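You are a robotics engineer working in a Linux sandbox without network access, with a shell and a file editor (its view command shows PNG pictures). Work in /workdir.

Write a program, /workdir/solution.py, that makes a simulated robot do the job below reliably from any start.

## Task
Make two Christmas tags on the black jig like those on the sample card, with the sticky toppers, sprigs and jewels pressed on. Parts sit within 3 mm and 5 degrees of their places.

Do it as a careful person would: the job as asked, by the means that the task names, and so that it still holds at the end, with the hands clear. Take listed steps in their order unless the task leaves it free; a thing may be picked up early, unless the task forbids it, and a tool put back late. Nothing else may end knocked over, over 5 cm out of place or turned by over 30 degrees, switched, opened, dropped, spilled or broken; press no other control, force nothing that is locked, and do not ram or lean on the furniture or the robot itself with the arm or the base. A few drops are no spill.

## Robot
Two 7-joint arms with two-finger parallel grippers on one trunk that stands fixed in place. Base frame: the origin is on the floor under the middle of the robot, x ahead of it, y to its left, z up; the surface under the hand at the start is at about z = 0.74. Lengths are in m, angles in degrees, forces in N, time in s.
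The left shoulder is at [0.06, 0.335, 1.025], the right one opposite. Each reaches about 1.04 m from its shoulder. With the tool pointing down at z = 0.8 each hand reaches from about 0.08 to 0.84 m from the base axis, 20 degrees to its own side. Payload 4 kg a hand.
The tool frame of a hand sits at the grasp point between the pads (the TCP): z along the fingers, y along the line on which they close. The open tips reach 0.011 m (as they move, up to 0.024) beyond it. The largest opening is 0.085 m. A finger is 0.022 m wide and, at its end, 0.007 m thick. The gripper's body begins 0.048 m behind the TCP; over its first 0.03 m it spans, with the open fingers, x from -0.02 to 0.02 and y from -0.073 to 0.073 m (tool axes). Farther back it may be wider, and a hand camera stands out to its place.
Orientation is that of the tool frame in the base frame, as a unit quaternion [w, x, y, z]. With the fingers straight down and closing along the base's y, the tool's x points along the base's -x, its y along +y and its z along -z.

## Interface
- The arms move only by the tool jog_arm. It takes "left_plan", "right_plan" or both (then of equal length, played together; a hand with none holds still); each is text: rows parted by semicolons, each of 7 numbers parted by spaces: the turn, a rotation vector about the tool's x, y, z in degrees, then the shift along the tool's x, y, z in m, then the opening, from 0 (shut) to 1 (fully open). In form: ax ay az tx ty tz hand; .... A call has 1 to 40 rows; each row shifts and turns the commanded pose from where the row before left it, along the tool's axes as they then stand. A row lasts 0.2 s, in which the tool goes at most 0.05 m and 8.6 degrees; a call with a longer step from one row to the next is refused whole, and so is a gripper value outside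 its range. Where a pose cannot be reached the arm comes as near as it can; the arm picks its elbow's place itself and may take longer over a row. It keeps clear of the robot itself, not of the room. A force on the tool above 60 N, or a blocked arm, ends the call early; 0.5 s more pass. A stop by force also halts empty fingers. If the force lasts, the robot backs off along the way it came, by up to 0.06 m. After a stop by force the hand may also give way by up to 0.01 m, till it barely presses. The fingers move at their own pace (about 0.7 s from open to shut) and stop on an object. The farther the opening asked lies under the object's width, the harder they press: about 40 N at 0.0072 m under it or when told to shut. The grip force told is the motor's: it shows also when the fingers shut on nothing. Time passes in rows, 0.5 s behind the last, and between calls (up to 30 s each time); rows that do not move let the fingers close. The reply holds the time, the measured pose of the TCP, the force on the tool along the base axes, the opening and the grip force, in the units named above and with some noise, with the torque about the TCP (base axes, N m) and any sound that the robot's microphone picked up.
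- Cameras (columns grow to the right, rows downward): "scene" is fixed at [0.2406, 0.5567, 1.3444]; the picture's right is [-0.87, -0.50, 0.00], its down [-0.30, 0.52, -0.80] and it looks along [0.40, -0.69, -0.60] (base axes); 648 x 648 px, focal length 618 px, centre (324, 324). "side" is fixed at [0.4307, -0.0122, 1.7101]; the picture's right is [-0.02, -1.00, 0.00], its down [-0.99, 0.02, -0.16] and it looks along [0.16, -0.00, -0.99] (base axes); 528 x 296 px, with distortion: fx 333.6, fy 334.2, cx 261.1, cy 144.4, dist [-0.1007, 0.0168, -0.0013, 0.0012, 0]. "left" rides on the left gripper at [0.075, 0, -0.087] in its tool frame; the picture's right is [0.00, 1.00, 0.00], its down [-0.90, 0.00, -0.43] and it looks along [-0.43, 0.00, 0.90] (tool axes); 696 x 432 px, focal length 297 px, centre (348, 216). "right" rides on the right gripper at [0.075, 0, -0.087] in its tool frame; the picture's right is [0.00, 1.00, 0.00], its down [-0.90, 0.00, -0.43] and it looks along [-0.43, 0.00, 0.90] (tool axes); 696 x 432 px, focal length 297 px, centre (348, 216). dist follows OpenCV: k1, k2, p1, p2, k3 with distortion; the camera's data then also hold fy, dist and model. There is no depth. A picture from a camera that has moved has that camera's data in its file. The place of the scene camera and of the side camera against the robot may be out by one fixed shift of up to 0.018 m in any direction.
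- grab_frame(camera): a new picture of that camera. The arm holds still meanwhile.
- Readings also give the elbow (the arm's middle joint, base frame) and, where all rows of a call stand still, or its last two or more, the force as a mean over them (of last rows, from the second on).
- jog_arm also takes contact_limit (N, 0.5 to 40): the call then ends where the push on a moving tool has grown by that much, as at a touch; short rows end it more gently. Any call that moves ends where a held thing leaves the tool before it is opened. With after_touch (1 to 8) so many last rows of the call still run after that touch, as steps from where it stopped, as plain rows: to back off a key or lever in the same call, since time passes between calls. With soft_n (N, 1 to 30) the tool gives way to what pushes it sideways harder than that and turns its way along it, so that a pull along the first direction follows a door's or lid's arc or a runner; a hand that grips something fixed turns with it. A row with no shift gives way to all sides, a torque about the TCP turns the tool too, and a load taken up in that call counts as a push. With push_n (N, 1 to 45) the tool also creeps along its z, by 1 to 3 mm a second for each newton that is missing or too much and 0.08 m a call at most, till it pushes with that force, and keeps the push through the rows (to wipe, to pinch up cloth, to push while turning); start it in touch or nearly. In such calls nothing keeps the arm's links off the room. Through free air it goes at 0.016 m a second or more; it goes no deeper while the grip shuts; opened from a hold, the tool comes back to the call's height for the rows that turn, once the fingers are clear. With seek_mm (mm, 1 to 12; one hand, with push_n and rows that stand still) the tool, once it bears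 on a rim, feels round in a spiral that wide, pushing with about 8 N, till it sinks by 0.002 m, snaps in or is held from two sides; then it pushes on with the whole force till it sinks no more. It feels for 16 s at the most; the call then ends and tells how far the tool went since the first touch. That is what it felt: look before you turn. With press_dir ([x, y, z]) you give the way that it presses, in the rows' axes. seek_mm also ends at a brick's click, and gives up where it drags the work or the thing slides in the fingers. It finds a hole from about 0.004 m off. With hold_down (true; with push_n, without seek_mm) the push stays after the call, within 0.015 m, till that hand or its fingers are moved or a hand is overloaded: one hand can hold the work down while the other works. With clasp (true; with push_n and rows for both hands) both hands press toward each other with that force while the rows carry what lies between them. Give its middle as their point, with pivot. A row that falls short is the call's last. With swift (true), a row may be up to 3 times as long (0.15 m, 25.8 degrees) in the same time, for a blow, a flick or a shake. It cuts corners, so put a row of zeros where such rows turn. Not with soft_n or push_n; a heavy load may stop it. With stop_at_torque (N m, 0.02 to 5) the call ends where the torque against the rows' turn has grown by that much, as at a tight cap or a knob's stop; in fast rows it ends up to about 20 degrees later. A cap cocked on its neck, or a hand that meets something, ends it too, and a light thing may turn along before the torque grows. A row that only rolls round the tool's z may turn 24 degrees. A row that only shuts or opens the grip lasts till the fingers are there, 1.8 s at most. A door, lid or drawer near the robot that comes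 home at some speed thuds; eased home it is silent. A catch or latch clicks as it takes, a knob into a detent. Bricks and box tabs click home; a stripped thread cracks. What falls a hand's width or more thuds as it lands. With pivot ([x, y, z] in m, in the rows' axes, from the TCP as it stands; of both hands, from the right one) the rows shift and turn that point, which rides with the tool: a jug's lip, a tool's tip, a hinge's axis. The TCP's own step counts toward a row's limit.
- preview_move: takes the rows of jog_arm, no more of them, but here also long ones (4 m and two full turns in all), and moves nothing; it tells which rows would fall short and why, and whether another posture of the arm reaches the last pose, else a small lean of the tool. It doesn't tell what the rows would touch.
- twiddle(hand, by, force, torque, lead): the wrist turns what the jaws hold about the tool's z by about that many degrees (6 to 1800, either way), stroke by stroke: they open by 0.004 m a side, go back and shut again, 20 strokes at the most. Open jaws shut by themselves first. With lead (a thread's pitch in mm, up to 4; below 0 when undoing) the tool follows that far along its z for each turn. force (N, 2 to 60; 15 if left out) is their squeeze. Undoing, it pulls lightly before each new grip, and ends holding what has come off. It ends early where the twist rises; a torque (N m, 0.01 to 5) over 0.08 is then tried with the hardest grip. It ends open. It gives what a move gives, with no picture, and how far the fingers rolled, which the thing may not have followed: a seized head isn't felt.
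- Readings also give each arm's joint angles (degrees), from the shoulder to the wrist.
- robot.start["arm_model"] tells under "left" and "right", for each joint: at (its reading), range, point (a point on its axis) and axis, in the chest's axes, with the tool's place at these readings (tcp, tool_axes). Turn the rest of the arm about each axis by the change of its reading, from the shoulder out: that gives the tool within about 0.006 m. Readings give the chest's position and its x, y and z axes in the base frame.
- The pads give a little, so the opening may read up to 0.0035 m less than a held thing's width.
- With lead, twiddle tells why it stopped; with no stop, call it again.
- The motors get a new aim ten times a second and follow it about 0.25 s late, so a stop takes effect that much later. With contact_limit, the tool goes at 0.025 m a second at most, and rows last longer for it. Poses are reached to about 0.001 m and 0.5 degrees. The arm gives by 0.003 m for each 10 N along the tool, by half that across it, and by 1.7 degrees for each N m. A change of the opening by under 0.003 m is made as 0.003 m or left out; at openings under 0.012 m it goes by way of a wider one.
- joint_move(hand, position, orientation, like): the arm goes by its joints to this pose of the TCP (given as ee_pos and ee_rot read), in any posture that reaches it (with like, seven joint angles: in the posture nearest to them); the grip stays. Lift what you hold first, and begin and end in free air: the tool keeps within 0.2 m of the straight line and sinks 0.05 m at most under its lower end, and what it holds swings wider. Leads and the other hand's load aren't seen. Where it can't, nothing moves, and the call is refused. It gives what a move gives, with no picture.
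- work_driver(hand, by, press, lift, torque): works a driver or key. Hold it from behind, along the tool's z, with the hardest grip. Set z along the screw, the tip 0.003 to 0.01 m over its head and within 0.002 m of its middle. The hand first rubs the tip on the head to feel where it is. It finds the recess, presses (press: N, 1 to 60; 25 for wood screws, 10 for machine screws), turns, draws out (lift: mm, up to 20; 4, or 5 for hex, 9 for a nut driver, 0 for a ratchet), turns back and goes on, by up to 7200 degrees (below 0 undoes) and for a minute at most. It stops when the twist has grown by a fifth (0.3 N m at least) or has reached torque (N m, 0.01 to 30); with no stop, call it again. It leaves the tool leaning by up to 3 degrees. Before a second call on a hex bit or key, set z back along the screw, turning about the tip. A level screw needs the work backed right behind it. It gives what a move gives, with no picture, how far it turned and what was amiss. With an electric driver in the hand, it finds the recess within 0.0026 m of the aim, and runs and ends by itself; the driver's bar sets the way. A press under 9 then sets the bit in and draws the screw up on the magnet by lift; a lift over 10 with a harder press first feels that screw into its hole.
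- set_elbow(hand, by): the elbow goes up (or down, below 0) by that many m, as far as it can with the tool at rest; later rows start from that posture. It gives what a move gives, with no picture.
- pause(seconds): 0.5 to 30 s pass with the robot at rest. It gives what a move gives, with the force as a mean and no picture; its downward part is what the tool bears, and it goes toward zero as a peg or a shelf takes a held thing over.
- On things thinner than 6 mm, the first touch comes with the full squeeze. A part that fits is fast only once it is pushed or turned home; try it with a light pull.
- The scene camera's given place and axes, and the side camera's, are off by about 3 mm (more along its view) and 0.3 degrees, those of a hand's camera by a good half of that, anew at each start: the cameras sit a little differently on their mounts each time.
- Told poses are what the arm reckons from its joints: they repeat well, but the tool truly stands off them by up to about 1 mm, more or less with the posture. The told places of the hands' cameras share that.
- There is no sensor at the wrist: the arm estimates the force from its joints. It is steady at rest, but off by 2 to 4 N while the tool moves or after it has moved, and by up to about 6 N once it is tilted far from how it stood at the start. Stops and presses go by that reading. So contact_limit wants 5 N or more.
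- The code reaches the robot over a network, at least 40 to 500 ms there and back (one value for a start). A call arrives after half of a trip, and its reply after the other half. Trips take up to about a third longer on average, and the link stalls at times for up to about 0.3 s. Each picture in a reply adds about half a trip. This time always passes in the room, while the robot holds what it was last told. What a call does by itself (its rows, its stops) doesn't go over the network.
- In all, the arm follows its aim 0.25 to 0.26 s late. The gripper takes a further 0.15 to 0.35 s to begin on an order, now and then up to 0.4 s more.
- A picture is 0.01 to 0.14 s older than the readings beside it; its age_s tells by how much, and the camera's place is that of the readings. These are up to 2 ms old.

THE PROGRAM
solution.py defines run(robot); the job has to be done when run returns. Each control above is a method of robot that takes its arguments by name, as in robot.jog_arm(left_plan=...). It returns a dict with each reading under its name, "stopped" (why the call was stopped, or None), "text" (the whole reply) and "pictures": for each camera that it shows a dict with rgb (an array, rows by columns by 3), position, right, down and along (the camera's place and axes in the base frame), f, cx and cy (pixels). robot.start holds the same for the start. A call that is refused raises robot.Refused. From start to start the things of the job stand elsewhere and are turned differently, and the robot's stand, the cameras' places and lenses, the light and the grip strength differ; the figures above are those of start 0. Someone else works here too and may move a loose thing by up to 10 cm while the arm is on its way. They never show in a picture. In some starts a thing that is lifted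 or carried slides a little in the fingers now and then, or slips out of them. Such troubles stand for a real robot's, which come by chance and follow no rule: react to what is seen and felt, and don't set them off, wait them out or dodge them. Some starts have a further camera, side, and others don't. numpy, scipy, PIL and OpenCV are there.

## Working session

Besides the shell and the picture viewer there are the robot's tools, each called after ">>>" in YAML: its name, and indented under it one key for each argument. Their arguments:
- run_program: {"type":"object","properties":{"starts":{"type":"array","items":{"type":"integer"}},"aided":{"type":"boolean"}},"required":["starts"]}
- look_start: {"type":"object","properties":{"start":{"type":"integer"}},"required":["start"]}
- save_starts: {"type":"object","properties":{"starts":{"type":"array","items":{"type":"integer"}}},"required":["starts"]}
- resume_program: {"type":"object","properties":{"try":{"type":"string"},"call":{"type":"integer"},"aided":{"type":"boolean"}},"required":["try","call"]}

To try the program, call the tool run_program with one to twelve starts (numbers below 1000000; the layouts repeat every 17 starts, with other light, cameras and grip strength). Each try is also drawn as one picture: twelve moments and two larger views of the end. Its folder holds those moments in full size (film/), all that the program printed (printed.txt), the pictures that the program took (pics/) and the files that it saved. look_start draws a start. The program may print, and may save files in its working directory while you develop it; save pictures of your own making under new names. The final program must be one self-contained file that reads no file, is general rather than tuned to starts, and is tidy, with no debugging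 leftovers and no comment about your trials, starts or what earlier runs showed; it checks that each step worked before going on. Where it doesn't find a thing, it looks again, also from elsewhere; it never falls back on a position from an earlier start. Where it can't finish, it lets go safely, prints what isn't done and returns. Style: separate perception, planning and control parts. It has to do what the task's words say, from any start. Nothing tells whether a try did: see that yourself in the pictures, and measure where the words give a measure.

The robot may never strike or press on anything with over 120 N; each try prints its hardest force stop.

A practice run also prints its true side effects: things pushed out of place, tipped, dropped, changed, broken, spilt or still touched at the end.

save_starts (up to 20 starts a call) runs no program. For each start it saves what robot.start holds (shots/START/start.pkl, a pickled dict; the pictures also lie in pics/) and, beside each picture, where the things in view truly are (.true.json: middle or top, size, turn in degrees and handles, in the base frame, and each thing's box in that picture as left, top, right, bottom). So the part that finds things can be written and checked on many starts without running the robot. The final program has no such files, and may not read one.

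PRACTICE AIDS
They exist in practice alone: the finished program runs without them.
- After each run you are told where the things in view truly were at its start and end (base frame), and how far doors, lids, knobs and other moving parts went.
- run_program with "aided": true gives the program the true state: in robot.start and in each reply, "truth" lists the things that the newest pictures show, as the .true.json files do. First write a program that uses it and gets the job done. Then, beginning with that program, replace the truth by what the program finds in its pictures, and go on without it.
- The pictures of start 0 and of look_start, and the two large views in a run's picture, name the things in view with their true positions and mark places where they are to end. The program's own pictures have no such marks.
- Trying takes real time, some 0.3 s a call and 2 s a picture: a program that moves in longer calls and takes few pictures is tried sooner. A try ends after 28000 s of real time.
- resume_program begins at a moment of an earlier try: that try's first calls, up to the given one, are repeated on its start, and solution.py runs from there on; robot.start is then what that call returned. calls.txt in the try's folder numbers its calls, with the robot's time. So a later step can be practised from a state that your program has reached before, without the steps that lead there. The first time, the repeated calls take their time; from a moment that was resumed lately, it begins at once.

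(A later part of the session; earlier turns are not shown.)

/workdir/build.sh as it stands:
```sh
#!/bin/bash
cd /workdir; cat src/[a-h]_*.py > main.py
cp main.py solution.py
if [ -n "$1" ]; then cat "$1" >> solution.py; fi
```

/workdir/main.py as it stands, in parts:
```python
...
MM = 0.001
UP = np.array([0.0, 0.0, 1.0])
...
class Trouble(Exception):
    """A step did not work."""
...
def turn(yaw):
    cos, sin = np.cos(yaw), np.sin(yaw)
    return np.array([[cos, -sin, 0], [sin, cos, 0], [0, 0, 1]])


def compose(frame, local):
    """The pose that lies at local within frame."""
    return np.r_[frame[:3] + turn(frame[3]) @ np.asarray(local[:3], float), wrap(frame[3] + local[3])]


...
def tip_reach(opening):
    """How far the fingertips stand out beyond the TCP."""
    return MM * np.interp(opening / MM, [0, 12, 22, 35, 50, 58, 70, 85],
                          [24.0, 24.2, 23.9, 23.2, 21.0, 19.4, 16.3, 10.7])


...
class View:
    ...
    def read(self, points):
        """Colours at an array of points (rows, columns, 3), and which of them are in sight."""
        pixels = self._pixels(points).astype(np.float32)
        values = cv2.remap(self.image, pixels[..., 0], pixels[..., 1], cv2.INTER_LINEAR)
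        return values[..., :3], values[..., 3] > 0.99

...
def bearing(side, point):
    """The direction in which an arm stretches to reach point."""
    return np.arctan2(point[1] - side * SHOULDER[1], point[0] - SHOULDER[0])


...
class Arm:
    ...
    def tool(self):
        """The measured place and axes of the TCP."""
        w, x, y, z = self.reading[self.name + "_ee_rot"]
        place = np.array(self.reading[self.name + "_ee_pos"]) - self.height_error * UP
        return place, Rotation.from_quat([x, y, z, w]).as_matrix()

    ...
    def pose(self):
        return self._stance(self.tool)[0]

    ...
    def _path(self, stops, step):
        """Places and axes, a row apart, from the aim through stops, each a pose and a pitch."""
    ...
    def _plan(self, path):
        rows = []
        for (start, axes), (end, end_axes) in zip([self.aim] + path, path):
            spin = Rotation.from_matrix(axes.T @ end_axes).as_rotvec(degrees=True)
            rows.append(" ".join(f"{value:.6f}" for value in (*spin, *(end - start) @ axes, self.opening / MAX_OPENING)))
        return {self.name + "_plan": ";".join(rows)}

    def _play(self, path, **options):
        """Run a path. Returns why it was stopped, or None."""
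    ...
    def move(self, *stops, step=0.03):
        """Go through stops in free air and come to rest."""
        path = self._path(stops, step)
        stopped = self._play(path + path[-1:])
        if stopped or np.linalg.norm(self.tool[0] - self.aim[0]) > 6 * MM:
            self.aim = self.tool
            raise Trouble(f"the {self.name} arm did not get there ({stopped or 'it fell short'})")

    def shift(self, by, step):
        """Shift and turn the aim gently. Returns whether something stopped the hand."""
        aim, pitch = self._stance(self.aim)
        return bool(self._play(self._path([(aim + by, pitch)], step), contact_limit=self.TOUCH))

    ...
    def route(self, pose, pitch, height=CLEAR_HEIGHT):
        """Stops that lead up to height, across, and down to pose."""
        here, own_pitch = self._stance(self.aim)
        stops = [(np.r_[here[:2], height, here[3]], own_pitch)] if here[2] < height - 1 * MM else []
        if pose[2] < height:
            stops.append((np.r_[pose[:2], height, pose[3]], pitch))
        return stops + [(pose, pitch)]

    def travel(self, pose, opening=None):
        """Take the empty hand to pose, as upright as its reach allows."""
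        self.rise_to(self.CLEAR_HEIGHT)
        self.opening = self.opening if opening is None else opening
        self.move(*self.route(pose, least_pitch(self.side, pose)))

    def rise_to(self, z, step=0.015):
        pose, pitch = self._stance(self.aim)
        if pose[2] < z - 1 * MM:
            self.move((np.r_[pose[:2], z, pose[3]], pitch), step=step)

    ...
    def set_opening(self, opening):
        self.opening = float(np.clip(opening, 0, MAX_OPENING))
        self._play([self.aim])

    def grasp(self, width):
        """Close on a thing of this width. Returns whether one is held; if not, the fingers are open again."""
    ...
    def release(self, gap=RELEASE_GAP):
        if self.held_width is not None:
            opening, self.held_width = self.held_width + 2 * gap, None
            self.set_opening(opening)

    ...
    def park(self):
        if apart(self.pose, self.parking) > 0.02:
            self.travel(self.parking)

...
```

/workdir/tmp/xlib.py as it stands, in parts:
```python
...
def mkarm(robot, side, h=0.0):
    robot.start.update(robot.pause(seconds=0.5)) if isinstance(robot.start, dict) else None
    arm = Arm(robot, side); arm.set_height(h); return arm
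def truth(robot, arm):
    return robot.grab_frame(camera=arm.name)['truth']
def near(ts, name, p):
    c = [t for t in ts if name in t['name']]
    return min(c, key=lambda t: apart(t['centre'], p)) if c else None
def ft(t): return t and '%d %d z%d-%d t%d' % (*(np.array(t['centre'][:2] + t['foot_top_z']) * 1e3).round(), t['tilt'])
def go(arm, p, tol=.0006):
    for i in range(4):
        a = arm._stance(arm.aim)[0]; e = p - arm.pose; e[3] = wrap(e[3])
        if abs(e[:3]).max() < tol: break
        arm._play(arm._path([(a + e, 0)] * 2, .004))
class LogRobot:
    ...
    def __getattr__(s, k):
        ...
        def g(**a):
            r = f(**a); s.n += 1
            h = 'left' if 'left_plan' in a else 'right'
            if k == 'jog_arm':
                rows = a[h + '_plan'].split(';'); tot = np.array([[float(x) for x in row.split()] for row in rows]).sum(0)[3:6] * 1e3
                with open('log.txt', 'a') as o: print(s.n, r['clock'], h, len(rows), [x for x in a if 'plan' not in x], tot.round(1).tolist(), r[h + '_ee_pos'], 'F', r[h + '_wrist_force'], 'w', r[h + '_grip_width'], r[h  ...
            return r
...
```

```bash
cd /workdir; head -12 runs/015_start1/printed.txt; cut -c1-170 runs/015_start1/log.txt | sed -n '8,40p'
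```

```text
== gold jewel True (657.5 -2.8 784.0 0.5) 0.012 20.0
press 8 [-2.5, -2.9, 8.0] touch 783.6 z 783.4 part 657 -4 z761-767 t1 | tag 625 -19 z756-758 t0 F [-1.2, -0.6, -1.2]
press 12 [-5.1, -3.7, 12.3] touch 783.5 z 783.4 part 658 -3 z761-768 t0 | tag 626 -19 z756-758 t0 F [-1.9, -1.0, -0.5]
press 16 [-5.4, -4.3, 15.7] touch 783.7 z 782.1 part 659 -3 z762-769 t1 | tag 625 -19 z756-758 t0 F [-1.8, -0.7, -0.9]
press 18 [-7.4, -4.4, 17.8] touch 782.3 z 782.2 part 660 -2 z761-768 t0 | tag 625 -19 z756-758 t0 F [-2.6, -0.9, -0.5]
press 20 [-7.7, -4.4, 19.7] touch 782.2 z 781.9 part 661 -2 z760-767 t1 | tag 625 -19 z756-758 t0 F [-1.9, -2.0, -1.3]
press 22 [-9.9, -5.0, 21.5] touch 782.3 z 782.0 part 661 -2 z760-767 t0 | tag 625 -18 z756-758 t0 F [-2.1, -1.8, -0.3]
press 25 [-10.5, -7.3, 24.8] touch 782.1 z 781.9 part 663 -1 z761-767 t1 | tag 625 -19 z756-758 t0 F [-0.2, -0.5, -1.1]
press 30 [-11.3, -6.0, 30.4] touch 782.2 z 781.9 part 663 1 z760-767 t1 | tag 625 -18 z756-758 t0 F [-1.4, -3.0, -1.5]
released part 663 1 z758-764 t0 | tag 625 -18 z756-758 t0 F [-1.3, -1.7, -0.2]
up part 663 1 z758-764 t0 | tag 625 -18 z756-758 t0 F [-1.0, -1.7, -0.2]
== gold joy True (630.6 -22.3 782.1 0.1) 0.0408 19.3
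9 529.0 right 10 ['push_n'] [0.0, 0.0, 0.0] [0.6581, -0.0025, 0.783] F [-2.5, -2.9, 8.0] w 0.012 20.0  
10 530.4 right 4 [] [0.0, 0.0, -5.0] [0.6576, -0.0026, 0.7831] F [-0.4, -1.3, 1.3] w 0.012 20.3  
11 531.5 right 2 [] [-0.5, 0.1, -2.9] [0.6578, -0.0021, 0.7846] F [-1.8, -1.0, -2.0] w 0.012 20.0  
12 532.4 right 2 [] [-0.3, -0.4, -1.4] [0.6581, -0.0026, 0.7862] F [-1.2, -0.6, -1.2] w 0.012 20.0  
14 534.7 right 9 ['contact_limit'] [0.0, 0.0, 8.6] [0.6584, -0.0027, 0.7831] F [-1.9, -1.8, -0.1] w 0.012 20.2 stopped in row 8 (right hand): the force on the tool change
15 537.3 right 10 ['push_n'] [0.0, 0.0, 0.0] [0.6587, -0.0025, 0.783] F [-5.1, -3.7, 12.3] w 0.012 20.1  
16 538.9 right 5 [] [0.0, -0.0, -7.1] [0.6587, -0.0026, 0.783] F [-3.0, -1.3, 2.6] w 0.012 20.6  
17 539.8 right 2 [] [-0.0, 0.1, -3.0] [0.6585, -0.0026, 0.7839] F [-2.3, -1.3, -0.2] w 0.012 20.3  
18 540.8 right 2 [] [-0.2, 0.1, -2.1] [0.6587, -0.0026, 0.7867] F [-2.5, -1.0, -0.5] w 0.012 20.0  
19 541.8 right 2 [] [0.0, 0.1, 0.7] [0.6586, -0.0025, 0.7851] F [-2.1, -0.8, -0.1] w 0.012 20.5  
20 542.7 right 2 [] [-0.1, 0.0, -0.9] [0.6588, -0.0027, 0.7865] F [-1.9, -1.0, -0.5] w 0.012 20.3  
22 545.1 right 9 ['contact_limit'] [0.0, 0.0, 8.9] [0.6588, -0.0026, 0.7833] F [-0.7, -1.5, 0.0] w 0.012 19.7 stopped in row 9 (right hand): the force on the tool changed
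23 547.7 right 10 ['push_n'] [0.0, 0.0, 0.0] [0.6595, -0.0022, 0.7817] F [-5.4, -4.3, 15.7] w 0.012 20.4  
24 549.4 right 6 [] [0.0, 0.0, -8.8] [0.6594, -0.002, 0.7818] F [-1.6, -1.8, 5.1] w 0.012 20.0  
25 550.4 right 2 [] [-0.1, -0.2, -2.9] [0.6591, -0.0027, 0.7818] F [-0.8, 0.6, 2.1] w 0.012 20.5  
26 551.4 right 2 [] [-0.4, 0.5, -2.9] [0.659, -0.0031, 0.7837] F [-1.5, -0.2, -0.7] w 0.012 20.0  
27 552.3 right 2 [] [-0.5, 0.9, -1.0] [0.6595, -0.0016, 0.7845] F [-1.5, -1.6, -0.4] w 0.012 19.9  
28 553.3 right 2 [] [0.0, -0.6, -0.2] [0.6603, -0.0025, 0.7859] F [-1.8, -0.7, -0.9] w 0.012 19.8  
30 555.9 right 9 ['contact_limit'] [0.0, 0.0, 8.3] [0.6601, -0.0025, 0.7819] F [-1.8, -1.5, 0.3] w 0.012 20.3 stopped in row 9 (right hand): the force on the tool changed
31 558.5 right 10 ['push_n'] [0.0, 0.0, 0.0] [0.6607, -0.0019, 0.7818] F [-7.4, -4.4, 17.8] w 0.012 19.7  
32 560.2 right 6 [] [-0.0, -0.0, -9.9] [0.6611, -0.0017, 0.7819] F [-0.6, -1.2, 6.0] w 0.012 19.9  
33 561.2 right 2 [] [0.4, -0.2, -2.9] [0.6605, -0.0022, 0.7819] F [-0.1, -1.0, 2.6] w 0.012 19.9  
34 562.1 right 2 [] [-0.2, 0.3, -2.9] [0.6592, -0.0028, 0.7825] F [-0.3, -2.1, -1.0] w 0.012 20.1  
35 563.1 right 2 [] [-1.5, 0.9, -2.3] [0.6608, -0.0013, 0.7849] F [-2.6, -1.1, -0.4] w 0.012 20.0  
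36 564.0 right 2 [] [0.1, -0.6, 0.1] [0.661, -0.0015, 0.7852] F [-2.6, -0.9, -0.5] w 0.012 20.1  
38 566.7 right 8 ['contact_limit'] [0.0, 0.0, 7.6] [0.6612, -0.0012, 0.7818] F [-2.1, -0.6, 0.0] w 0.012 19.5 stopped in row 8 (right hand): the force on the tool changed
39 569.3 right 10 ['push_n'] [0.0, 0.0, 0.0] [0.6618, -0.0008, 0.7815] F [-7.7, -4.4, 19.7] w 0.012 20.3  
40 571.2 right 7 [] [0.0, 0.0, -10.8] [0.662, -0.0005, 0.7815] F [-0.7, 0.3, 6.3] w 0.012 19.5  
41 572.2 right 2 [] [0.2, -0.3, -3.0] [0.6613, -0.0012, 0.7815] F [-0.1, 0.5, 2.4] w 0.012 20.1  
42 573.1 right 2 [] [-0.5, 0.4, -3.0] [0.6612, -0.0009, 0.7825] F [-0.6, -1.7, -0.8] w 0.012 20.7  
43 574.2 right 2 [] [-0.6, 0.1, -2.0] [0.662, -0.0009, 0.7851] F [-1.5, -2.1, -0.5] w 0.012 19.8  
44 575.3 right 2 [] [0.2, 0.1, 0.6] [0.6621, -0.0012, 0.7842] F [-1.9, -2.0, -1.3] w 0.012 19.8  
46 577.4 right 7 ['contact_limit'] [0.0, 0.0, 6.6] [0.6619, -0.0009, 0.7819] F [-3.0, -2.0, 3.6] w 0.012 19.8  
```

```bash
cd /workdir && grep -E "^== " runs/013_start1/printed.txt | head -4; cat > tmp/x4.py <<'E'
def run(robot):
    robot = LogRobot(robot)
    def series(side, h, name, src, yaw, width, off, height, tagname, dst, forces):
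        arm = mkarm(robot, side, h); H = arm.name
        def state(p):
            ts = truth(robot, arm); return 'part %s | tag %s F %s' % (ft(near(ts, name, p)), ft(near(ts, tagname, p)), arm.reading[H + '_wrist_force'])
        def at(p, z, yaw): return compose(np.array([p[0], p[1], z, yaw]), [off[0], off[1], 0.0012 + tip_reach(width), 0])
        def down_to(tcp):
            arm.opening = width + 0.007
            arm.move(*arm.route(tcp + [0, 0, .009, 0], 0, tcp[2] + .009))
            go(arm, tcp + [0, 0, .009, 0]); go(arm, tcp + [0, 0, .002, 0]); go(arm, tcp)
        def lift_test(p):
            tcp = at(p, .758, 0); down_to(tcp)
            ok = arm.grasp(width); z0 = arm.pose
            arm.shift(np.array([0, 0, .002, 0]), .0005); go(arm, z0 + [0, 0, .004, 0]); s = 'lift %s: %s' % (ok, state(p))
            arm.reading = robot.pause(seconds=3); s += '  3s: ' + state(p).split('|')[1][:26]
            go(arm, z0 + [0, 0, .002, 0]); arm.release(); arm.rise_to(tcp[2] + .009)
            return s
        def press(p, force, rows=10):
            tcp = np.array([p[0], p[1], 0.758 + height + tip_reach(0), 0])
            arm.opening = 0; arm.move((tcp + [0, 0, .006, 0], 0)); arm.set_opening(0); go(arm, tcp + [0, 0, .002, 0])
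            arm.reading = robot.jog_arm(**arm._plan([arm.aim] * rows), push_n=force)
            F = arm.reading[H + '_wrist_force']; z1 = arm.pose.copy()
            arm.aim = (arm.tool[0] - F[2] * .0005 * UP, arm.aim[1])
            arm._play(arm._path([(z1 + [0, 0, .002, 0], 0)] * 2, .003)); go(arm, z1 + [0, 0, .003, 0])
            return 'press %d: F %s z %.1f w %.1f %s' % (force, F, z1[2] * 1e3, arm.width * 1e3, state(p))
        print('==', name)
        arm.travel(np.r_[src, .83, yaw], width + .007)
        down_to(at(src, .762, yaw)); print('grasp', arm.grasp(width))
        tcp = at(dst, .758, 0)
        arm.move(*arm.route(tcp + [0, 0, .009, 0], 0, .83)); go(arm, tcp + [0, 0, .005, 0]); go(arm, tcp + [0, 0, .002, 0])
        arm.release(); print('dropped', state(dst)); arm.rise_to(tcp[2] + .009)
        p = dst
        for force in forces:
            try:
                if force: print(press(p, force))
                t = near(truth(robot, arm), name, p); p = t['centre'][:2]
                print('      ', lift_test(p))
                t = near(truth(robot, arm), name, p); p = t['centre'][:2]
            except Trouble as e: print('      trouble', e, robot.n); arm.release(); arm.rise_to(.80)
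        arm.park()
    series(-1, -.0004, 'gold jewel', (.633, -.136), 0, .012, (0, 0), .0065, 'thick burg', (.625, -.018), [0, 3, 6, 10, 14, 18, 24])
    series(1, .0007, 'white joy', (.539, .209), 0, .0403, (.010, -.004), .0054, 'thick rain', (.624, .068), [0, 0, 2, 4, 6, 10, 14])
E
cat main.py tmp/xlib.py tmp/x4.py > solution.py
```

```text
== burgundy tag try 1 (625.0 -16.9 756.0 0.2) t 88.2 cpu 14 call 41
== rainbow tag try 1 (624.6 69.1 756.0 0.2) t 134.5 cpu 21 call 67
== gold topper on the burgundy tag try 1 (620.8 -16.4 758.0 -1.0) t 176.6 cpu 28 call 94
== berry sprig on the rainbow tag try 1 (583.2 77.7 758.0 0.3) t 216.8 cpu 36 call 122
```

>>> resume_program:
  try: "013_start1"
  call: 94
  aided: true

```text
start 1: the program crashed; ended at 192 s after 12 calls; force stops 0; side effects: joy stone c is still touched; picture: runs/016_start1/film.png
truly, at the start (base frame, m): thick rainbow tag middle [0.689, 0.242, 0.763], turned -90.0 degrees; white joy topper middle [0.539, 0.209, 0.765], turned -90.0 degrees; fir sprig middle [0.724, 0.171, 0.765], turned -90.0 degrees; berry sprig middle [0.669, 0.17, 0.765], turned -90.0 degrees; silver jewel middle [0.614, 0.169, 0.765], turned -90.0 degrees; thick burgundy tag middle [0.719, -0.196, 0.763], turned -81.0 degrees; gold joy topper middle [0.565, -0.188, 0.765], turned -81.0 degrees; gold jewel middle [0.741, -0.118, 0.765], turned -81.0 degrees; gold jewel middle [0.687, -0.127, 0.765], turned -81.0 degrees; gold jewel middle [0.633, -0.136, 0.765], turned -81.0 degrees; rainbow trimmings board middle [0.624, 0.209, 0.751], turned -90.0 degrees; burgundy trimmings board middle [0.649, -0.174, 0.751], turned -81.0 degrees; letter s block middle [0.595, -0.29, 0.752], turned -85.0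 degrees; red album page middle [0.609, 0.38, 0.757], turned -90.0 degrees; letter r block middle [0.595, -0.355, 0.752], turned -88.0 degrees; letter x block middle [0.675, -0.29, 0.752], turned -93.0 degrees
truly, at the end (base frame, m): thick rainbow tag middle [0.624, 0.069, 0.757], turned -90.0 degrees; white joy topper middle [0.539, 0.209, 0.765], turned -90.0 degrees; fir sprig middle [0.724, 0.171, 0.765], turned -90.0 degrees; berry sprig middle [0.669, 0.17, 0.765], turned -90.0 degrees; silver jewel middle [0.614, 0.169, 0.765], turned -90.0 degrees; thick burgundy tag middle [0.626, -0.018, 0.757], turned -90.0 degrees; gold joy topper middle [0.565, -0.188, 0.765], turned -81.0 degrees; gold jewel middle [0.741, -0.118, 0.765], turned -81.0 degrees; gold jewel middle [0.687, -0.127, 0.765], turned -81.0 degrees; gold jewel middle [0.625, -0.032, 0.809], turned -80.0 degrees; sample card middle [0.785, 0.025, 0.745], turned -90.0 degrees; rainbow trimmings board middle [0.624, 0.209, 0.751], turned -90.0 degrees; burgundy trimmings board middle [0.649, -0.174, 0.751], turned -81.0 degrees; letter s block middle [0.595, -0.29, 0.752], turned -85.0 degrees; letter x block middle [0.675, -0.29, 0.752], turned -93.0 degrees; letter e block middle [0.755, -0.29, 0.752], turned -95.0 degrees
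== gold jewel
grasp True
Traceback (most recent call last):
  File "solution.py", line 1607, in run
    series(-1, -.0004, 'gold jewel', (.633, -.136), 0, .012, (0, 0), .0065, 'thick burg', (.625, -.018), [0, 3, 6, 10, 14, 18, 24])
    ~~~~~~^^^^^^^^^^^^^^^^^^^^^^^^^^^^^^^^^^^^^^^^^^^^^^^^^^^^^^^^^^^^^^^^^^^^^^^^^^^^^^^^^^^^^^^^^^^^^^^^^^^^^^^^^^^^^^^^^^^^^^^^^
  File "solution.py", line 1596, in series
    arm.move(*arm.route(tcp + [0, 0, .009, 0], 0, .83)); go(arm, tcp + [0, 0, .005, 0]); go(arm, tcp + [0, 0, .002, 0])
    ~~~~~~~~^^^^^^^^^^^^^^^^^^^^^^^^^^^^^^^^^^^^^^^^^^^
  File "solution.py", line 991, in move
    raise Trouble(f"the {self.name} arm did not get there ({stopped or 'it fell short'})")
<run_path>.Trouble: the right arm did not get there (it fell short)
```

```bash
cd /workdir && cat runs/016_start1/printed.txt | cut -c1-200
```

```text
== gold jewel
grasp True
Traceback (most recent call last):
  File "solution.py", line 1607, in run
    series(-1, -.0004, 'gold jewel', (.633, -.136), 0, .012, (0, 0), .0065, 'thick burg', (.625, -.018), [0, 3, 6, 10, 14, 18, 24])
    ~~~~~~^^^^^^^^^^^^^^^^^^^^^^^^^^^^^^^^^^^^^^^^^^^^^^^^^^^^^^^^^^^^^^^^^^^^^^^^^^^^^^^^^^^^^^^^^^^^^^^^^^^^^^^^^^^^^^^^^^^^^^^^^
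  File "solution.py", line 1596, in series
    arm.move(*arm.route(tcp + [0, 0, .009, 0], 0, .83)); go(arm, tcp + [0, 0, .005, 0]); go(arm, tcp + [0, 0, .002, 0])
    ~~~~~~~~^^^^^^^^^^^^^^^^^^^^^^^^^^^^^^^^^^^^^^^^^^^
  File "solution.py", line 991, in move
    raise Trouble(f"the {self.name} arm did not get there ({stopped or 'it fell short'})")
<run_path>.Trouble: the right arm did not get there (it fell short)
```

```bash
cd /workdir && cut -c1-200 runs/016_start1/log.txt; cat runs/016_start1/calls.txt | tail -13
```

```text
2 181.2 right 14 [] [-106.5, 298.8, 169.4] [0.6326, -0.1359, 0.8301] F [-1.1, -2.3, -0.5] w 0.0197 0.0  
3 182.4 right 3 [] [0.0, 0.0, 33.6] [0.6324, -0.1361, 0.7962] F [-0.9, -2.2, -0.9] w 0.0197 0.0  
4 183.3 right 2 [] [-0.6, 0.1, 0.2] [0.6329, -0.1357, 0.796] F [-0.6, -1.8, -0.4] w 0.0197 0.0  
5 184.5 right 3 [] [-0.1, -0.3, 7.0] [0.6337, -0.1356, 0.7893] F [-1.5, -0.5, 0.9] w 0.0197 0.1  
6 185.5 right 2 [] [0.7, -0.4, 0.3] [0.633, -0.137, 0.7886] F [-0.1, -0.7, 0.6] w 0.0197 0.2  
7 186.4 right 2 [] [0.0, 1.0, -0.4] [0.6336, -0.1355, 0.7894] F [0.6, -0.8, -0.2] w 0.0197 0.1  
8 187.4 right 2 [] [0.6, -0.5, 0.4] [0.6325, -0.136, 0.7893] F [0.2, -0.3, -0.4] w 0.0197 0.0  
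9 188.3 right 2 [] [-0.5, 0.0, 2.3] [0.6325, -0.136, 0.7864] F [-0.2, -0.6, 0.2] w 0.0197 0.1  
10 189.3 right 2 [] [-0.5, 0.0, -0.6] [0.6326, -0.136, 0.7866] F [-0.1, -0.7, 0.4] w 0.0197 0.1  
11 190.4 right 1 [] [0.0, 0.0, 0.0] [0.6332, -0.1357, 0.7869] F [-0.6, -0.5, 0.1] w 0.0115 16.7  
12 192.3 right 9 [] [8.8, 118.1, -5.2] [0.6254, -0.0314, 0.8299] F [0.0, -1.0, -0.1] w 0.0115 17.8  
94 176.7 s grab_frame
95 177.8 s pause
96 181.2 s jog_arm
97 182.4 s jog_arm
98 183.3 s jog_arm
99 184.5 s jog_arm
100 185.5 s jog_arm
101 186.4 s jog_arm
102 187.4 s jog_arm
103 188.3 s jog_arm
104 189.3 s jog_arm
105 190.4 s jog_arm
106 192.3 s jog_arm
```

```bash
cd /workdir && cat > tmp/x5.py <<'E'

_run = run
def run(robot):
    class R:
        start = robot.start; Refused = robot.Refused
        def __getattr__(s, k):
            def g(**a):
                r = getattr(robot, k)(**a); R.last = (a, r); return r
            return g
    try: _run(R())
    except Trouble as e:
        a, r = R.last; print(a); print(r['text'][:1500]); print({k: v for k, v in r.items() if k not in ('pictures', 'text', 'truth')})
        r = robot.pause(seconds=1); print(r['right_ee_pos'])
E
cat main.py tmp/xlib.py tmp/x4.py tmp/x5.py > solution.py
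```

```text
(no output)
```

>>> resume_program:
  try: "013_start1"
  call: 94
  aided: true

```text
start 1: the program ran to its end; ended at 191 s after 10 calls; force stops 0; side effects: joy stone c is still touched; picture: runs/017_start1/film.png
truly, at the start (base frame, m): thick rainbow tag middle [0.689, 0.242, 0.763], turned -90.0 degrees; white joy topper middle [0.539, 0.209, 0.765], turned -90.0 degrees; fir sprig middle [0.724, 0.171, 0.765], turned -90.0 degrees; berry sprig middle [0.669, 0.17, 0.765], turned -90.0 degrees; silver jewel middle [0.614, 0.169, 0.765], turned -90.0 degrees; thick burgundy tag middle [0.719, -0.196, 0.763], turned -81.0 degrees; gold joy topper middle [0.565, -0.188, 0.765], turned -81.0 degrees; gold jewel middle [0.741, -0.118, 0.765], turned -81.0 degrees; gold jewel middle [0.687, -0.127, 0.765], turned -81.0 degrees; gold jewel middle [0.633, -0.136, 0.765], turned -81.0 degrees; rainbow trimmings board middle [0.624, 0.209, 0.751], turned -90.0 degrees; burgundy trimmings board middle [0.649, -0.174, 0.751], turned -81.0 degrees; letter s block middle [0.595, -0.29, 0.752], turned -85.0 degrees; red album page middle [0.609, 0.38, 0.757], turned -90.0 degrees; letter r block middle [0.595, -0.355, 0.752], turned -88.0 degrees; letter x block middle [0.675, -0.29, 0.752], turned -93.0 degrees
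truly, at the end (base frame, m): thick rainbow tag middle [0.624, 0.069, 0.757], turned -90.0 degrees; white joy topper middle [0.539, 0.209, 0.765], turned -90.0 degrees; fir sprig middle [0.724, 0.171, 0.765], turned -90.0 degrees; berry sprig middle [0.669, 0.17, 0.765], turned -90.0 degrees; silver jewel middle [0.614, 0.169, 0.765], turned -90.0 degrees; thick burgundy tag middle [0.626, -0.018, 0.757], turned -90.0 degrees; gold joy topper middle [0.566, -0.188, 0.765], turned -80.0 degrees; gold jewel middle [0.741, -0.118, 0.765], turned -80.0 degrees; gold jewel middle [0.687, -0.128, 0.765], turned -80.0 degrees; gold jewel middle [0.626, -0.031, 0.808], turned -80.0 degrees; sample card middle [0.785, 0.025, 0.745], turned -90.0 degrees; rainbow trimmings board middle [0.624, 0.209, 0.751], turned -90.0 degrees; burgundy trimmings board middle [0.649, -0.174, 0.751], turned -80.0 degrees; letter s block middle [0.595, -0.29, 0.752], turned -85.0 degrees; letter x block middle [0.675, -0.29, 0.752], turned -93.0 degrees; joy tag leaflet middle [0.961, 0.042, 0.873], turned -90.0 degrees
0 0.000000 -0.021450 0.088235;0.000000 0.000000 0.000000 0.000000 0.000000 -0.021450 0.088235;0.000000 0.000000 0.028647 0.001841 0.029454 0.000000 0.088235;0.000000 0.000000 0.028647 0.001856 0.029453 0.000000 0.088235;0.000000 0.000000 0.028647 0.001871 0.029452 0.000000 0.088235;0.000000 0.000000 0.028647 0.001885 0.029451 0.000000 0.088235;0.000000 0.000000 0.000000 0.000000 0.000000 0.018800 0.088235;0.000000 0.000000 0.000000 0.000000 0.000000 0.018800 0.088235;0.000000 0.000000 0.000000 0.000000 0.000000 0.000000 0.088235'}
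clock: 189.3
left_ee_pos: [0.6543, 0.0698, 0.8254]
left_ee_rot: [-0.001, -0.002, 1.0, 0.003]
left_wrist_force: [0.7, -0.9, 1.0]
left_moment: [0.27, 0.27, -0.01]
left_grip_width: 0.0852
left_grip_force: 0.1
left_joint angles: [11.9, 61.9, -32.8, 52.2, 30.2, 72.9, 141.2]
left_elbow: [0.423, 0.26, 1.2261]
right_ee_pos: [0.625, -0.0302, 0.8298]
right_ee_rot: [-0.001, -0.002, 1.0, -0.001]
right_wrist_force: [-1.1, -1.6, -0.1]
right_moment: [0.13, -0.28, 0.04]
right_grip_width: 0.0115
right_grip_force: 17.5
right_joint angles: [14.3, 61.1, -36.1, 55.2, 32.8, 72.4, 135.3]
right_elbow: [0.4169, -0.2461, 1.2321]
right hand out of reach, approached as far as the arm can: row 6 (row 6: the arm would meet the other arm; short by 0.012 m and 0.0 degrees)
right joints allow a turn about the tool's z of: [0.0, -50.0]
chest position: [-0.0001, 0.0001, 1.0246]
chest axes: [[1.0, 0.0001, 0.0], [-0.0001, 1.0, 0.0], [0.0, 0.0, 1.0]]
{'stopped': None, 'clock': 189.3, 'left_ee_pos': [0.6543, 0.0698, 0.8254], 'left_ee_rot': [-0.001, -0.002, 1.0, 0.003], 'left_wrist_force': [0.7, -0.9, 1.0], 'left_moment': [0.27, 0.27, -0.01], 'left_grip_width': 0.0852, 'left_grip_force': 0.1, 'left_joint angles': [11.9, 61.9, -32.8, 52.2, 30.2, 72.9, 141.2], 'left_elbow': [0.423, 0.26, 1.2261], 'right_ee_pos': [0.625, -0.0302, 0.8298], 'right_ee_rot': [-0.001, -0.002, 1.0, -0.001], 'right_wrist_force': [-1.1, -1.6, -0.1], 'right_moment': [0.13, -0.28, 0.04], 'right_grip_width': 0.0115, 'right_grip_force': 17.5, 'right_joint angles': [14.3, 61.1, -36.1, 55.2, 32.8, 72.4, 135.3], 'right_elbow': [0.4169, -0.2461, 1.2321], 'right hand out of reach, approached as far as the arm can': 'row 6 (row 6: the arm would meet the other arm; short by 0.012 m and 0.0 degrees)', "right joints allow a turn about the tool's z of":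 [0.0, -50.0], 'chest position': [-0.0001, 0.0001, 1.0246], 'chest axes': [[1.0, 0.0001, 0.0], [-0.0001, 1.0, 0.0], [0.0, 0.0, 1.0]]}
[0.6251, -0.0303, 0.8299]
```

```bash
cd /workdir && sed -i "s/r.get('sound', ''), file=o)/[v for kk, v in r.items() if 'reach' in kk or 'sound' in kk or 'hear' in kk], file=o)/" tmp/xlib.py && sed -i "s/^    series(-1, -.0004/    mkarm(robot, 1).park()\n    series(-1, -.0004/" tmp/x4.py && cat main.py tmp/xlib.py tmp/x4.py > solution.py
```

```text
(no output)
```

>>> resume_program:
  try: "013_start1"
  call: 94
  aided: true

```text
start 1: the program ran to its end; ended at 575 s after 368 calls; force stops 0; side effects: none; picture: runs/018_start1/film.png
truly, at the start (base frame, m): thick rainbow tag middle [0.689, 0.242, 0.763], turned -90.0 degrees; white joy topper middle [0.539, 0.209, 0.765], turned -90.0 degrees; fir sprig middle [0.724, 0.171, 0.765], turned -90.0 degrees; berry sprig middle [0.669, 0.17, 0.765], turned -90.0 degrees; silver jewel middle [0.614, 0.169, 0.765], turned -90.0 degrees; thick burgundy tag middle [0.719, -0.196, 0.763], turned -81.0 degrees; gold joy topper middle [0.565, -0.188, 0.765], turned -81.0 degrees; gold jewel middle [0.741, -0.118, 0.765], turned -81.0 degrees; gold jewel middle [0.687, -0.127, 0.765], turned -81.0 degrees; gold jewel middle [0.633, -0.136, 0.765], turned -81.0 degrees; rainbow trimmings board middle [0.624, 0.209, 0.751], turned -90.0 degrees; burgundy trimmings board middle [0.649, -0.174, 0.751], turned -81.0 degrees; letter s block middle [0.595, -0.29, 0.752], turned -85.0 degrees; red album page middle [0.609, 0.38, 0.757], turned -90.0 degrees; letter r block middle [0.595, -0.355, 0.752], turned -88.0 degrees; letter x block middle [0.675,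 -0.29, 0.752], turned -93.0 degrees
truly, at the end (base frame, m): thick rainbow tag middle [0.626, 0.069, 0.757], turned -90.0 degrees; white joy topper middle [0.626, 0.066, 0.76], turned -92.0 degrees; fir sprig middle [0.724, 0.171, 0.765], turned -90.0 degrees; berry sprig middle [0.669, 0.169, 0.765], turned -90.0 degrees; silver jewel middle [0.614, 0.169, 0.765], turned -90.0 degrees; thick burgundy tag middle [0.624, -0.019, 0.757], turned -90.0 degrees; gold joy topper middle [0.566, -0.189, 0.765], turned -80.0 degrees; gold jewel middle [0.741, -0.119, 0.765], turned -80.0 degrees; gold jewel middle [0.687, -0.128, 0.765], turned -80.0 degrees; gold jewel middle [0.623, -0.011, 0.761], turned -75.0 degrees; letter r block middle [0.595, -0.355, 0.752], turned -88.0 degrees; red album page middle [0.609, 0.38, 0.757], turned -90.0 degrees; letter s block middle [0.595, -0.29, 0.752], turned -85.0 degrees; red wedge middle [0.675, -0.355, 0.75], turned -90.0 degrees; type holder middle [0.655, -0.48, 0.748], turned -90.0 degrees; letter x block middle [0.675, -0.29, 0.752], turned -93.0 degrees
-0.3, -0.2]
       lift True: part 624 -23 z762-769 t1 | tag 625 -18 z759-762 t1 F [0.3, -0.6, 0.6]  3s:  tag 625 -18 z759-762 t1 F
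press 10: F [-2.6, -2.9, 10.6] z 788.0 w 0.0 part 624 -23 z758-764 t0 | tag 625 -19 z756-758 t0 F [-0.7, -1.5, -0.8]
       lift True: part 623 -24 z762-769 t0 | tag 625 -19 z756-758 t0 F [-0.2, -1.3, -0.5]  3s:  tag 625 -19 z756-758 t0 F
press 14: F [-3.2, -3.3, 14.4] z 787.8 w 0.0 part 624 -23 z760-768 t5 | tag 626 -18 z756-763 t5 F [0.8, -1.5, 0.0]
      trouble it slipped from the fingers 131
press 18: F [-6.9, -6.7, 17.1] z 781.9 w 0.0 part 624 -10 z758-765 t0 | tag 626 -19 z756-758 t0 F [-0.4, -1.2, 0.9]
       lift True: part 624 -12 z762-769 t1 | tag 625 -18 z759-763 t1 F [-1.5, -0.9, -0.9]  3s:  tag 625 -18 z759-763 t2 F
press 24: F [-7.9, -6.5, 23.7] z 787.8 w 0.0 part 622 -11 z758-764 t0 | tag 624 -18 z756-758 t0 F [-1.0, 0.0, -0.3]
       lift True: part 622 -12 z762-768 t0 | tag 624 -19 z756-758 t0 F [-1.5, -0.9, -0.9]  3s:  tag 624 -19 z756-758 t0 F
== white joy
grasp True
dropped part 624 67 z758-763 t0 | tag 624 69 z756-758 t0 F [0.7, -0.7, -0.7]
       lift True: part 624 66 z762-767 t0 | tag 624 69 z756-758 t0 F [0.6, -0.6, -1.8]  3s:  tag 624 69 z756-758 t0 F 
       lift True: part 624 66 z761-766 t0 | tag 624 69 z756-758 t0 F [-0.2, -1.4, -0.3]  3s:  tag 624 69 z756-758 t0 F 
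press 2: F [0.8, -1.0, 1.2] z 787.9 w 0.0 part 624 66 z758-763 t0 | tag 624 69 z756-758 t0 F [-0.4, 0.0, 0.3]
       lift True: part 624 65 z762-767 t0 | tag 624 69 z756-758 t0 F [0.8, -1.3, -0.4]  3s:  tag 624 69 z756-758 t0 F 
press 4: F [1.0, -0.2, 3.7] z 786.8 w 0.0 part 624 66 z758-763 t0 | tag 624 69 z756-758 t0 F [1.9, -1.3, 0.1]
       lift True: part 624 65 z762-767 t0 | tag 624 69 z760-762 t0 F [0.4, -1.3, -0.9]  3s:  tag 624 69 z760-762 t0 F 
press 6: F [-1.3, -0.2, 6.1] z 786.6 w 0.0 part 624 66 z758-763 t0 | tag 625 69 z756-758 t0 F [0.2, -0.4, -1.7]
       lift True: part 624 66 z762-767 t0 | tag 624 69 z760-762 t0 F [0.6, -0.7, -0.2]  3s:  tag 624 69 z760-762 t0 F 
press 10: F [-1.4, -1.2, 8.9] z 786.5 w 0.0 part 625 66 z758-763 t0 | tag 625 69 z756-758 t0 F [1.8, -0.7, 0.5]
       lift True: part 625 66 z762-767 t0 | tag 625 69 z760-762 t0 F [0.6, 0.4, -0.3]  3s:  tag 625 69 z760-762 t0 F 
press 14: F [-2.6, 1.7, 13.9] z 786.5 w 0.0 part 625 66 z758-763 t0 | tag 625 69 z756-758 t0 F [1.4, -0.2, -0.4]
       lift True: part 625 66 z762-767 t0 | tag 626 69 z760-762 t0 F [-0.5, -0.4, -0.7]  3s:  tag 625 69 z760-762 t0 F
```

```bash
cd /workdir && cat runs/018_start1/printed.txt | cut -c1-200
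```

```text
== gold jewel
grasp True
dropped part 625 -19 z758-764 t0 | tag 626 -18 z756-758 t0 F [-0.6, -1.1, 0.6]
       lift True: part 625 -21 z762-768 t0 | tag 626 -18 z756-758 t0 F [0.2, -0.7, -0.4]  3s:  tag 626 -18 z756-758 t0 F
press 3: F [-1.6, 0.1, 3.5] z 788.1 w 0.0 part 624 -20 z758-764 t0 | tag 625 -18 z756-758 t0 F [-1.7, -0.9, -0.5]
       lift True: part 624 -21 z762-768 t1 | tag 625 -19 z760-762 t0 F [-0.2, -1.3, -0.3]  3s:  tag 625 -19 z759-762 t0 F
press 6: F [-0.6, -0.9, 6.4] z 788.0 w 0.0 part 623 -21 z758-764 t0 | tag 625 -19 z756-758 t0 F [0.1, -0.3, -0.2]
       lift True: part 624 -23 z762-769 t1 | tag 625 -18 z759-762 t1 F [0.3, -0.6, 0.6]  3s:  tag 625 -18 z759-762 t1 F
press 10: F [-2.6, -2.9, 10.6] z 788.0 w 0.0 part 624 -23 z758-764 t0 | tag 625 -19 z756-758 t0 F [-0.7, -1.5, -0.8]
       lift True: part 623 -24 z762-769 t0 | tag 625 -19 z756-758 t0 F [-0.2, -1.3, -0.5]  3s:  tag 625 -19 z756-758 t0 F
press 14: F [-3.2, -3.3, 14.4] z 787.8 w 0.0 part 624 -23 z760-768 t5 | tag 626 -18 z756-763 t5 F [0.8, -1.5, 0.0]
      trouble it slipped from the fingers 131
press 18: F [-6.9, -6.7, 17.1] z 781.9 w 0.0 part 624 -10 z758-765 t0 | tag 626 -19 z756-758 t0 F [-0.4, -1.2, 0.9]
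       lift True: part 624 -12 z762-769 t1 | tag 625 -18 z759-763 t1 F [-1.5, -0.9, -0.9]  3s:  tag 625 -18 z759-763 t2 F
press 24: F [-7.9, -6.5, 23.7] z 787.8 w 0.0 part 622 -11 z758-764 t0 | tag 624 -18 z756-758 t0 F [-1.0, 0.0, -0.3]
       lift True: part 622 -12 z762-768 t0 | tag 624 -19 z756-758 t0 F [-1.5, -0.9, -0.9]  3s:  tag 624 -19 z756-758 t0 F
== white joy
grasp True
dropped part 624 67 z758-763 t0 | tag 624 69 z756-758 t0 F [0.7, -0.7, -0.7]
       lift True: part 624 66 z762-767 t0 | tag 624 69 z756-758 t0 F [0.6, -0.6, -1.8]  3s:  tag 624 69 z756-758 t0 F 
       lift True: part 624 66 z761-766 t0 | tag 624 69 z756-758 t0 F [-0.2, -1.4, -0.3]  3s:  tag 624 69 z756-758 t0 F 
press 2: F [0.8, -1.0, 1.2] z 787.9 w 0.0 part 624 66 z758-763 t0 | tag 624 69 z756-758 t0 F [-0.4, 0.0, 0.3]
       lift True: part 624 65 z762-767 t0 | tag 624 69 z756-758 t0 F [0.8, -1.3, -0.4]  3s:  tag 624 69 z756-758 t0 F 
press 4: F [1.0, -0.2, 3.7] z 786.8 w 0.0 part 624 66 z758-763 t0 | tag 624 69 z756-758 t0 F [1.9, -1.3, 0.1]
       lift True: part 624 65 z762-767 t0 | tag 624 69 z760-762 t0 F [0.4, -1.3, -0.9]  3s:  tag 624 69 z760-762 t0 F 
press 6: F [-1.3, -0.2, 6.1] z 786.6 w 0.0 part 624 66 z758-763 t0 | tag 625 69 z756-758 t0 F [0.2, -0.4, -1.7]
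       lift True: part 624 66 z762-767 t0 | tag 624 69 z760-762 t0 F [0.6, -0.7, -0.2]  3s:  tag 624 69 z760-762 t0 F 
press 10: F [-1.4, -1.2, 8.9] z 786.5 w 0.0 part 625 66 z758-763 t0 | tag 625 69 z756-758 t0 F [1.8, -0.7, 0.5]
       lift True: part 625 66 z762-767 t0 | tag 625 69 z760-762 t0 F [0.6, 0.4, -0.3]  3s:  tag 625 69 z760-762 t0 F 
press 14: F [-2.6, 1.7, 13.9] z 786.5 w 0.0 part 625 66 z758-763 t0 | tag 625 69 z756-758 t0 F [1.4, -0.2, -0.4]
       lift True: part 625 66 z762-767 t0 | tag 626 69 z760-762 t0 F [-0.5, -0.4, -0.7]  3s:  tag 625 69 z760-762 t0 F 
```

```bash
cd /workdir && cat > tmp/x6.py <<'E'
def run(robot):
    robot = LogRobot(robot); rng = np.random.default_rng(1)
    arm = mkarm(robot, -1, -0.0004); H = arm.name
    spots = [np.array(p) for p in ((.657, -.003), (.584, -.012), (.596, -.035))]
    def press(k, depth, opening, dy):
        p = spots[k]; tcp = np.array([p[0], p[1] + dy, 0.758 + .0065 + tip_reach(0), 0]) + np.r_[rng.uniform(-1, 1, 2) * MM, 0, 0]
        arm.opening = opening
        arm.move((tcp + [0, 0, .005, 0], 0)); F0 = arm.reading[H + '_wrist_force'][2]
        way = np.r_[turn(bearing(-1, tcp)) @ [-.11, 0, -1], 0]
        path = arm._path([(tcp, 0), (tcp + depth * way, 0)], .0015); arm._play(path + 5 * path[-1:])
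        F = arm.reading[H + '_wrist_force'][2] - F0; z1 = arm.pose.copy()
        arm._play(arm._path([(tcp, 0), (tcp + [0, 0, .005, 0], 0)], .003))
        t = near(truth(robot, arm), 'gold jewel', p); spots[k] = np.array(t['centre'][:2])
        stuck = t['foot_top_z'][1] > .7655 or t['tilt'] > 0
        return stuck, '%.0f/%.1f' % (F, z1[2] * 1e3 - 780), (z1[:2] - p) * 1e3, t
    arm.travel(np.array([.63, -.01, .80, 0]), 0)
    for depth, opening, dy, n in ((.0065, 0, 0, 60), (.013, .010, .0088, 30), (.009, 0, 0, 30), (.013, 0, 0, 40)):
        print('\n== depth', depth, 'opening', opening, [(p * 1e3).tolist() for p in spots]); arm.set_opening(opening)
        for i in range(n):
            stuck, s, off, t = press(i * 3 // n, depth, opening, dy); print(s, end=' ')
            if stuck: print('\nSTUCK', off.round(1), ft(t), 'call', robot.n); return
E
cat main.py tmp/xlib.py tmp/x6.py > solution.py
```

```text
(no output)
```

>>> resume_program:
  try: "013_start1"
  call: 339
  aided: true

```text
start 1: the program crashed; ended at 616 s after 68 calls; force stops 0; side effects: none; picture: runs/019_start1/film.png
truly, at the start (base frame, m): thick rainbow tag middle [0.689, 0.242, 0.763], turned -90.0 degrees; white joy topper middle [0.539, 0.209, 0.765], turned -90.0 degrees; fir sprig middle [0.724, 0.171, 0.765], turned -90.0 degrees; berry sprig middle [0.669, 0.17, 0.765], turned -90.0 degrees; silver jewel middle [0.614, 0.169, 0.765], turned -90.0 degrees; thick burgundy tag middle [0.719, -0.196, 0.763], turned -81.0 degrees; gold joy topper middle [0.565, -0.188, 0.765], turned -81.0 degrees; gold jewel middle [0.741, -0.118, 0.765], turned -81.0 degrees; gold jewel middle [0.687, -0.127, 0.765], turned -81.0 degrees; gold jewel middle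 [0.633, -0.136, 0.765], turned -81.0 degrees; rainbow trimmings board middle [0.624, 0.209, 0.751], turned -90.0 degrees; burgundy trimmings board middle [0.649, -0.174, 0.751], turned -81.0 degrees; letter s block middle [0.595, -0.29, 0.752], turned -85.0 degrees; red album page middle [0.609, 0.38, 0.757], turned -90.0 degrees; letter r block middle [0.595, -0.355, 0.752], turned -88.0 degrees; letter x block middle [0.675, -0.29, 0.752], turned -93.0 degrees
truly, at the end (base frame, m): thick rainbow tag middle [0.624, 0.068, 0.757], turned -90.0 degrees; white joy topper middle [0.621, 0.068, 0.761], turned -89.0 degrees; fir sprig middle [0.654, 0.072, 0.761], turned -82.0 degrees; berry sprig middle [0.582, 0.077, 0.76], turned -90.0 degrees; silver jewel middle [0.593, 0.05, 0.761], turned 19.0 degrees; thick burgundy tag middle [0.624, -0.019, 0.757], turned -90.0 degrees; gold joy topper middle [0.621, -0.019, 0.761], turned -90.0 degrees; gold jewel middle [0.584, -0.013, 0.761], turned -89.0 degrees; gold jewel middle [0.656, -0.004, 0.761], turned -89.0 degrees; gold jewel middle [0.595, -0.036, 0.761], turned -90.0 degrees; sample card middle [0.785, 0.025, 0.745], turned -90.0 degrees; burgundy trimmings board middle [0.649, -0.173, 0.751], turned -80.0 degrees; rainbow trimmings board middle [0.624, 0.209, 0.751], turned -90.0 degrees; letter x block middle [0.675, -0.29, 0.752], turned -93.0 degrees; letter s block middle [0.595, -0.29, 0.752], turned -85.0 degrees; joy tag leaflet middle [0.961, 0.042, 0.873], turned -90.0 degrees

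== depth 0.0065 opening 0 [[657.0, -3.0], [584.0, -12.0], [596.0, -35.0]]
9/7.9 8/7.9 7/7.8 8/8.1 8/7.8 8/8.1 6/8.0 5/7.9 7/7.9 5/7.8 6/7.9 6/8.1 5/8.0 4/8.1 4/8.0 3/7.9 Traceback (most recent call last):
  File "<frozen runpy>", line 203, in _run_module_as_main
  File "<frozen runpy>", line 88, in _run_code
  File "solution.py", line 1585, in run
    stuck, s, off, t = press(i * 3 // n, depth, opening, dy); print(s, end=' ')
                       ~~~~~^^^^^^^^^^^^^^^^^^^^^^^^^^^^^^^^
  File "solution.py", line 1573, in press
    arm.move((tcp + [0, 0, .005, 0], 0)); F0 = arm.reading[H + '_wrist_force'][2]
    ~~~~~~~~^^^^^^^^^^^^^^^^^^^^^^^^^^^^
  File "solution.py", line 991, in move
    raise Trouble(f"the {self.name} arm did not get there ({stopped or 'it fell short'})")
<run_path>.Trouble: the right arm did not get there (it fell short)
```

```bash
cd /workdir; cut -c1-230 runs/019_start1/log.txt | sed -n '1,8p;38,60p'
```

```text
2 518.5 right 18 [] [-61.0, 412.1, 200.8] [0.6306, -0.0105, 0.7992] F [-1.6, -1.5, -0.7] w 0.0 24.2  []
3 519.3 right 1 [] [0.0, 0.0, 0.0] [0.6306, -0.0106, 0.7994] F [-1.6, -1.6, -0.5] w 0.0 24.4  []
4 520.3 right 2 [] [-27.0, 7.9, 6.5] [0.6564, -0.0022, 0.7924] F [-2.0, -1.1, -0.7] w 0.0 23.8  []
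5 523.6 right 14 [] [0.6, -0.3, 11.5] [0.6572, -0.0023, 0.7875] F [-3.1, -3.0, 8.2] w 0.0 23.9  []
6 525.2 right 5 [] [-0.6, 0.3, -11.5] [0.6568, -0.0027, 0.7928] F [-2.0, -1.6, -1.4] w 0.0 23.8  []
8 526.2 right 2 [] [0.7, -0.0, 0.0] [0.6568, -0.0027, 0.7929] F [-1.9, -1.7, -1.3] w 0.0 24.0  []
9 529.6 right 14 [] [0.6, -0.3, 11.5] [0.6564, -0.0026, 0.7875] F [-3.0, -2.7, 6.3] w 0.0 23.6  []
10 531.2 right 5 [] [-0.6, 0.3, -11.5] [0.6567, -0.0027, 0.7935] F [-1.7, -1.6, -1.7] w 0.0 24.2  []
50 590.8 right 5 [] [-0.6, 0.3, -11.5] [0.657, -0.0059, 0.7968] F [-2.4, -1.6, -0.8] w 0.0 24.5  []
52 591.9 right 2 [] [-1.0, -0.5, 0.0] [0.6582, -0.0065, 0.7965] F [-2.9, -1.2, 0.1] w 0.0 24.0  []
53 595.2 right 14 [] [0.6, -0.3, 11.5] [0.6578, -0.0066, 0.7876] F [-2.4, -0.5, 4.7] w 0.0 24.3  []
54 596.8 right 5 [] [-0.6, 0.3, -11.5] [0.6578, -0.0068, 0.7963] F [-1.4, -2.4, -1.3] w 0.0 24.4  []
56 597.8 right 2 [] [0.8, -0.9, 0.0] [0.6572, -0.0071, 0.7967] F [-1.0, -1.8, -1.2] w 0.0 23.4  []
57 601.2 right 14 [] [0.6, -0.3, 11.5] [0.6575, -0.0075, 0.7877] F [-0.6, -0.4, 2.3] w 0.0 24.2  []
58 602.7 right 5 [] [-0.6, 0.3, -11.5] [0.6576, -0.0077, 0.7976] F [-1.2, -1.9, -1.2] w 0.0 23.3  []
60 603.8 right 2 [] [0.8, 1.4, 0.0] [0.657, -0.0065, 0.7972] F [-1.0, -1.6, -1.3] w 0.0 24.3  []
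61 607.1 right 14 [] [0.6, -0.3, 11.5] [0.6568, -0.0066, 0.7876] F [-0.6, -1.4, 2.5] w 0.0 24.4  []
62 608.7 right 5 [] [-0.6, 0.3, -11.5] [0.6567, -0.0067, 0.7974] F [-1.2, -1.8, -0.8] w 0.0 24.3  []
64 609.7 right 2 [] [-0.7, -1.7, 0.0] [0.6576, -0.0084, 0.7976] F [-1.1, -2.0, -0.4] w 0.0 24.3  []
65 613.1 right 14 [] [0.6, -0.3, 11.5] [0.6571, -0.0084, 0.7875] F [-1.3, -2.1, 2.9] w 0.0 23.8  []
66 614.6 right 5 [] [-0.6, 0.3, -11.5] [0.6575, -0.0083, 0.7982] F [-1.5, -1.6, -0.9] w 0.0 24.2  []
68 615.7 right 2 [] [-0.2, 1.3, 0.0] [0.6579, -0.0071, 0.7978] F [-2.0, -1.5, -0.9] w 0.0 24.4  []
```

```bash
cd /workdir && cat > tmp/ed.py <<'E'
def sub(f,a,b):
    f='/workdir/src/'+f; s=open(f).read(); assert s.count(a)==1,(f,a,s.count(a)); open(f,'w').write(s.replace(a,b))
def between(f,a,b,new):
    f='/workdir/src/'+f; s=open(f).read(); assert s.count(a)==1,(f,a,s.count(a)); i=s.index(a); j=s.index(b,i+1) if b else len(s); open(f,'w').write(s[:i]+new+s[j:])
E
./py - <<'E'
import sys; sys.path.insert(0,'tmp')
from ed import *
between('e_control.py','    def move(self','    def shift(','''    def move(self, *stops, step=0.03):
        """Go through stops in free air and come to rest."""
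        for allowed in (2.5 * MM, 5 * MM):
            path = self._path(stops, step)
            stopped = self._play(path + path[-1:])
            miss = np.linalg.norm(self.tool[0] - path[-1][0])
            if not stopped and miss < allowed:
                return
            self.aim, stops = self.tool, stops[-1:]
            if stopped or miss > 10 * MM:
                break
        raise Trouble(f"the {self.name} arm did not get there ({stopped or 'it fell short'})")

''')
E
./build.sh; sed -i 's/arm.move((tcp + \[0, 0, .005, 0\], 0)); F0/arm.aim = (arm.tool[0], arm.aim[1]); arm.move((tcp + [0, 0, .005, 0], 0)); F0/; s/(.0065, 0, 0, 60)/(.0075, 0, 0, 60)/; s/(.009, 0, 0, 30)/(.010, 0, 0, 30)/' tmp/x6.py; cat main.py tmp/xlib.py tmp/x6.py > solution.py
```

```text
(no output)
```

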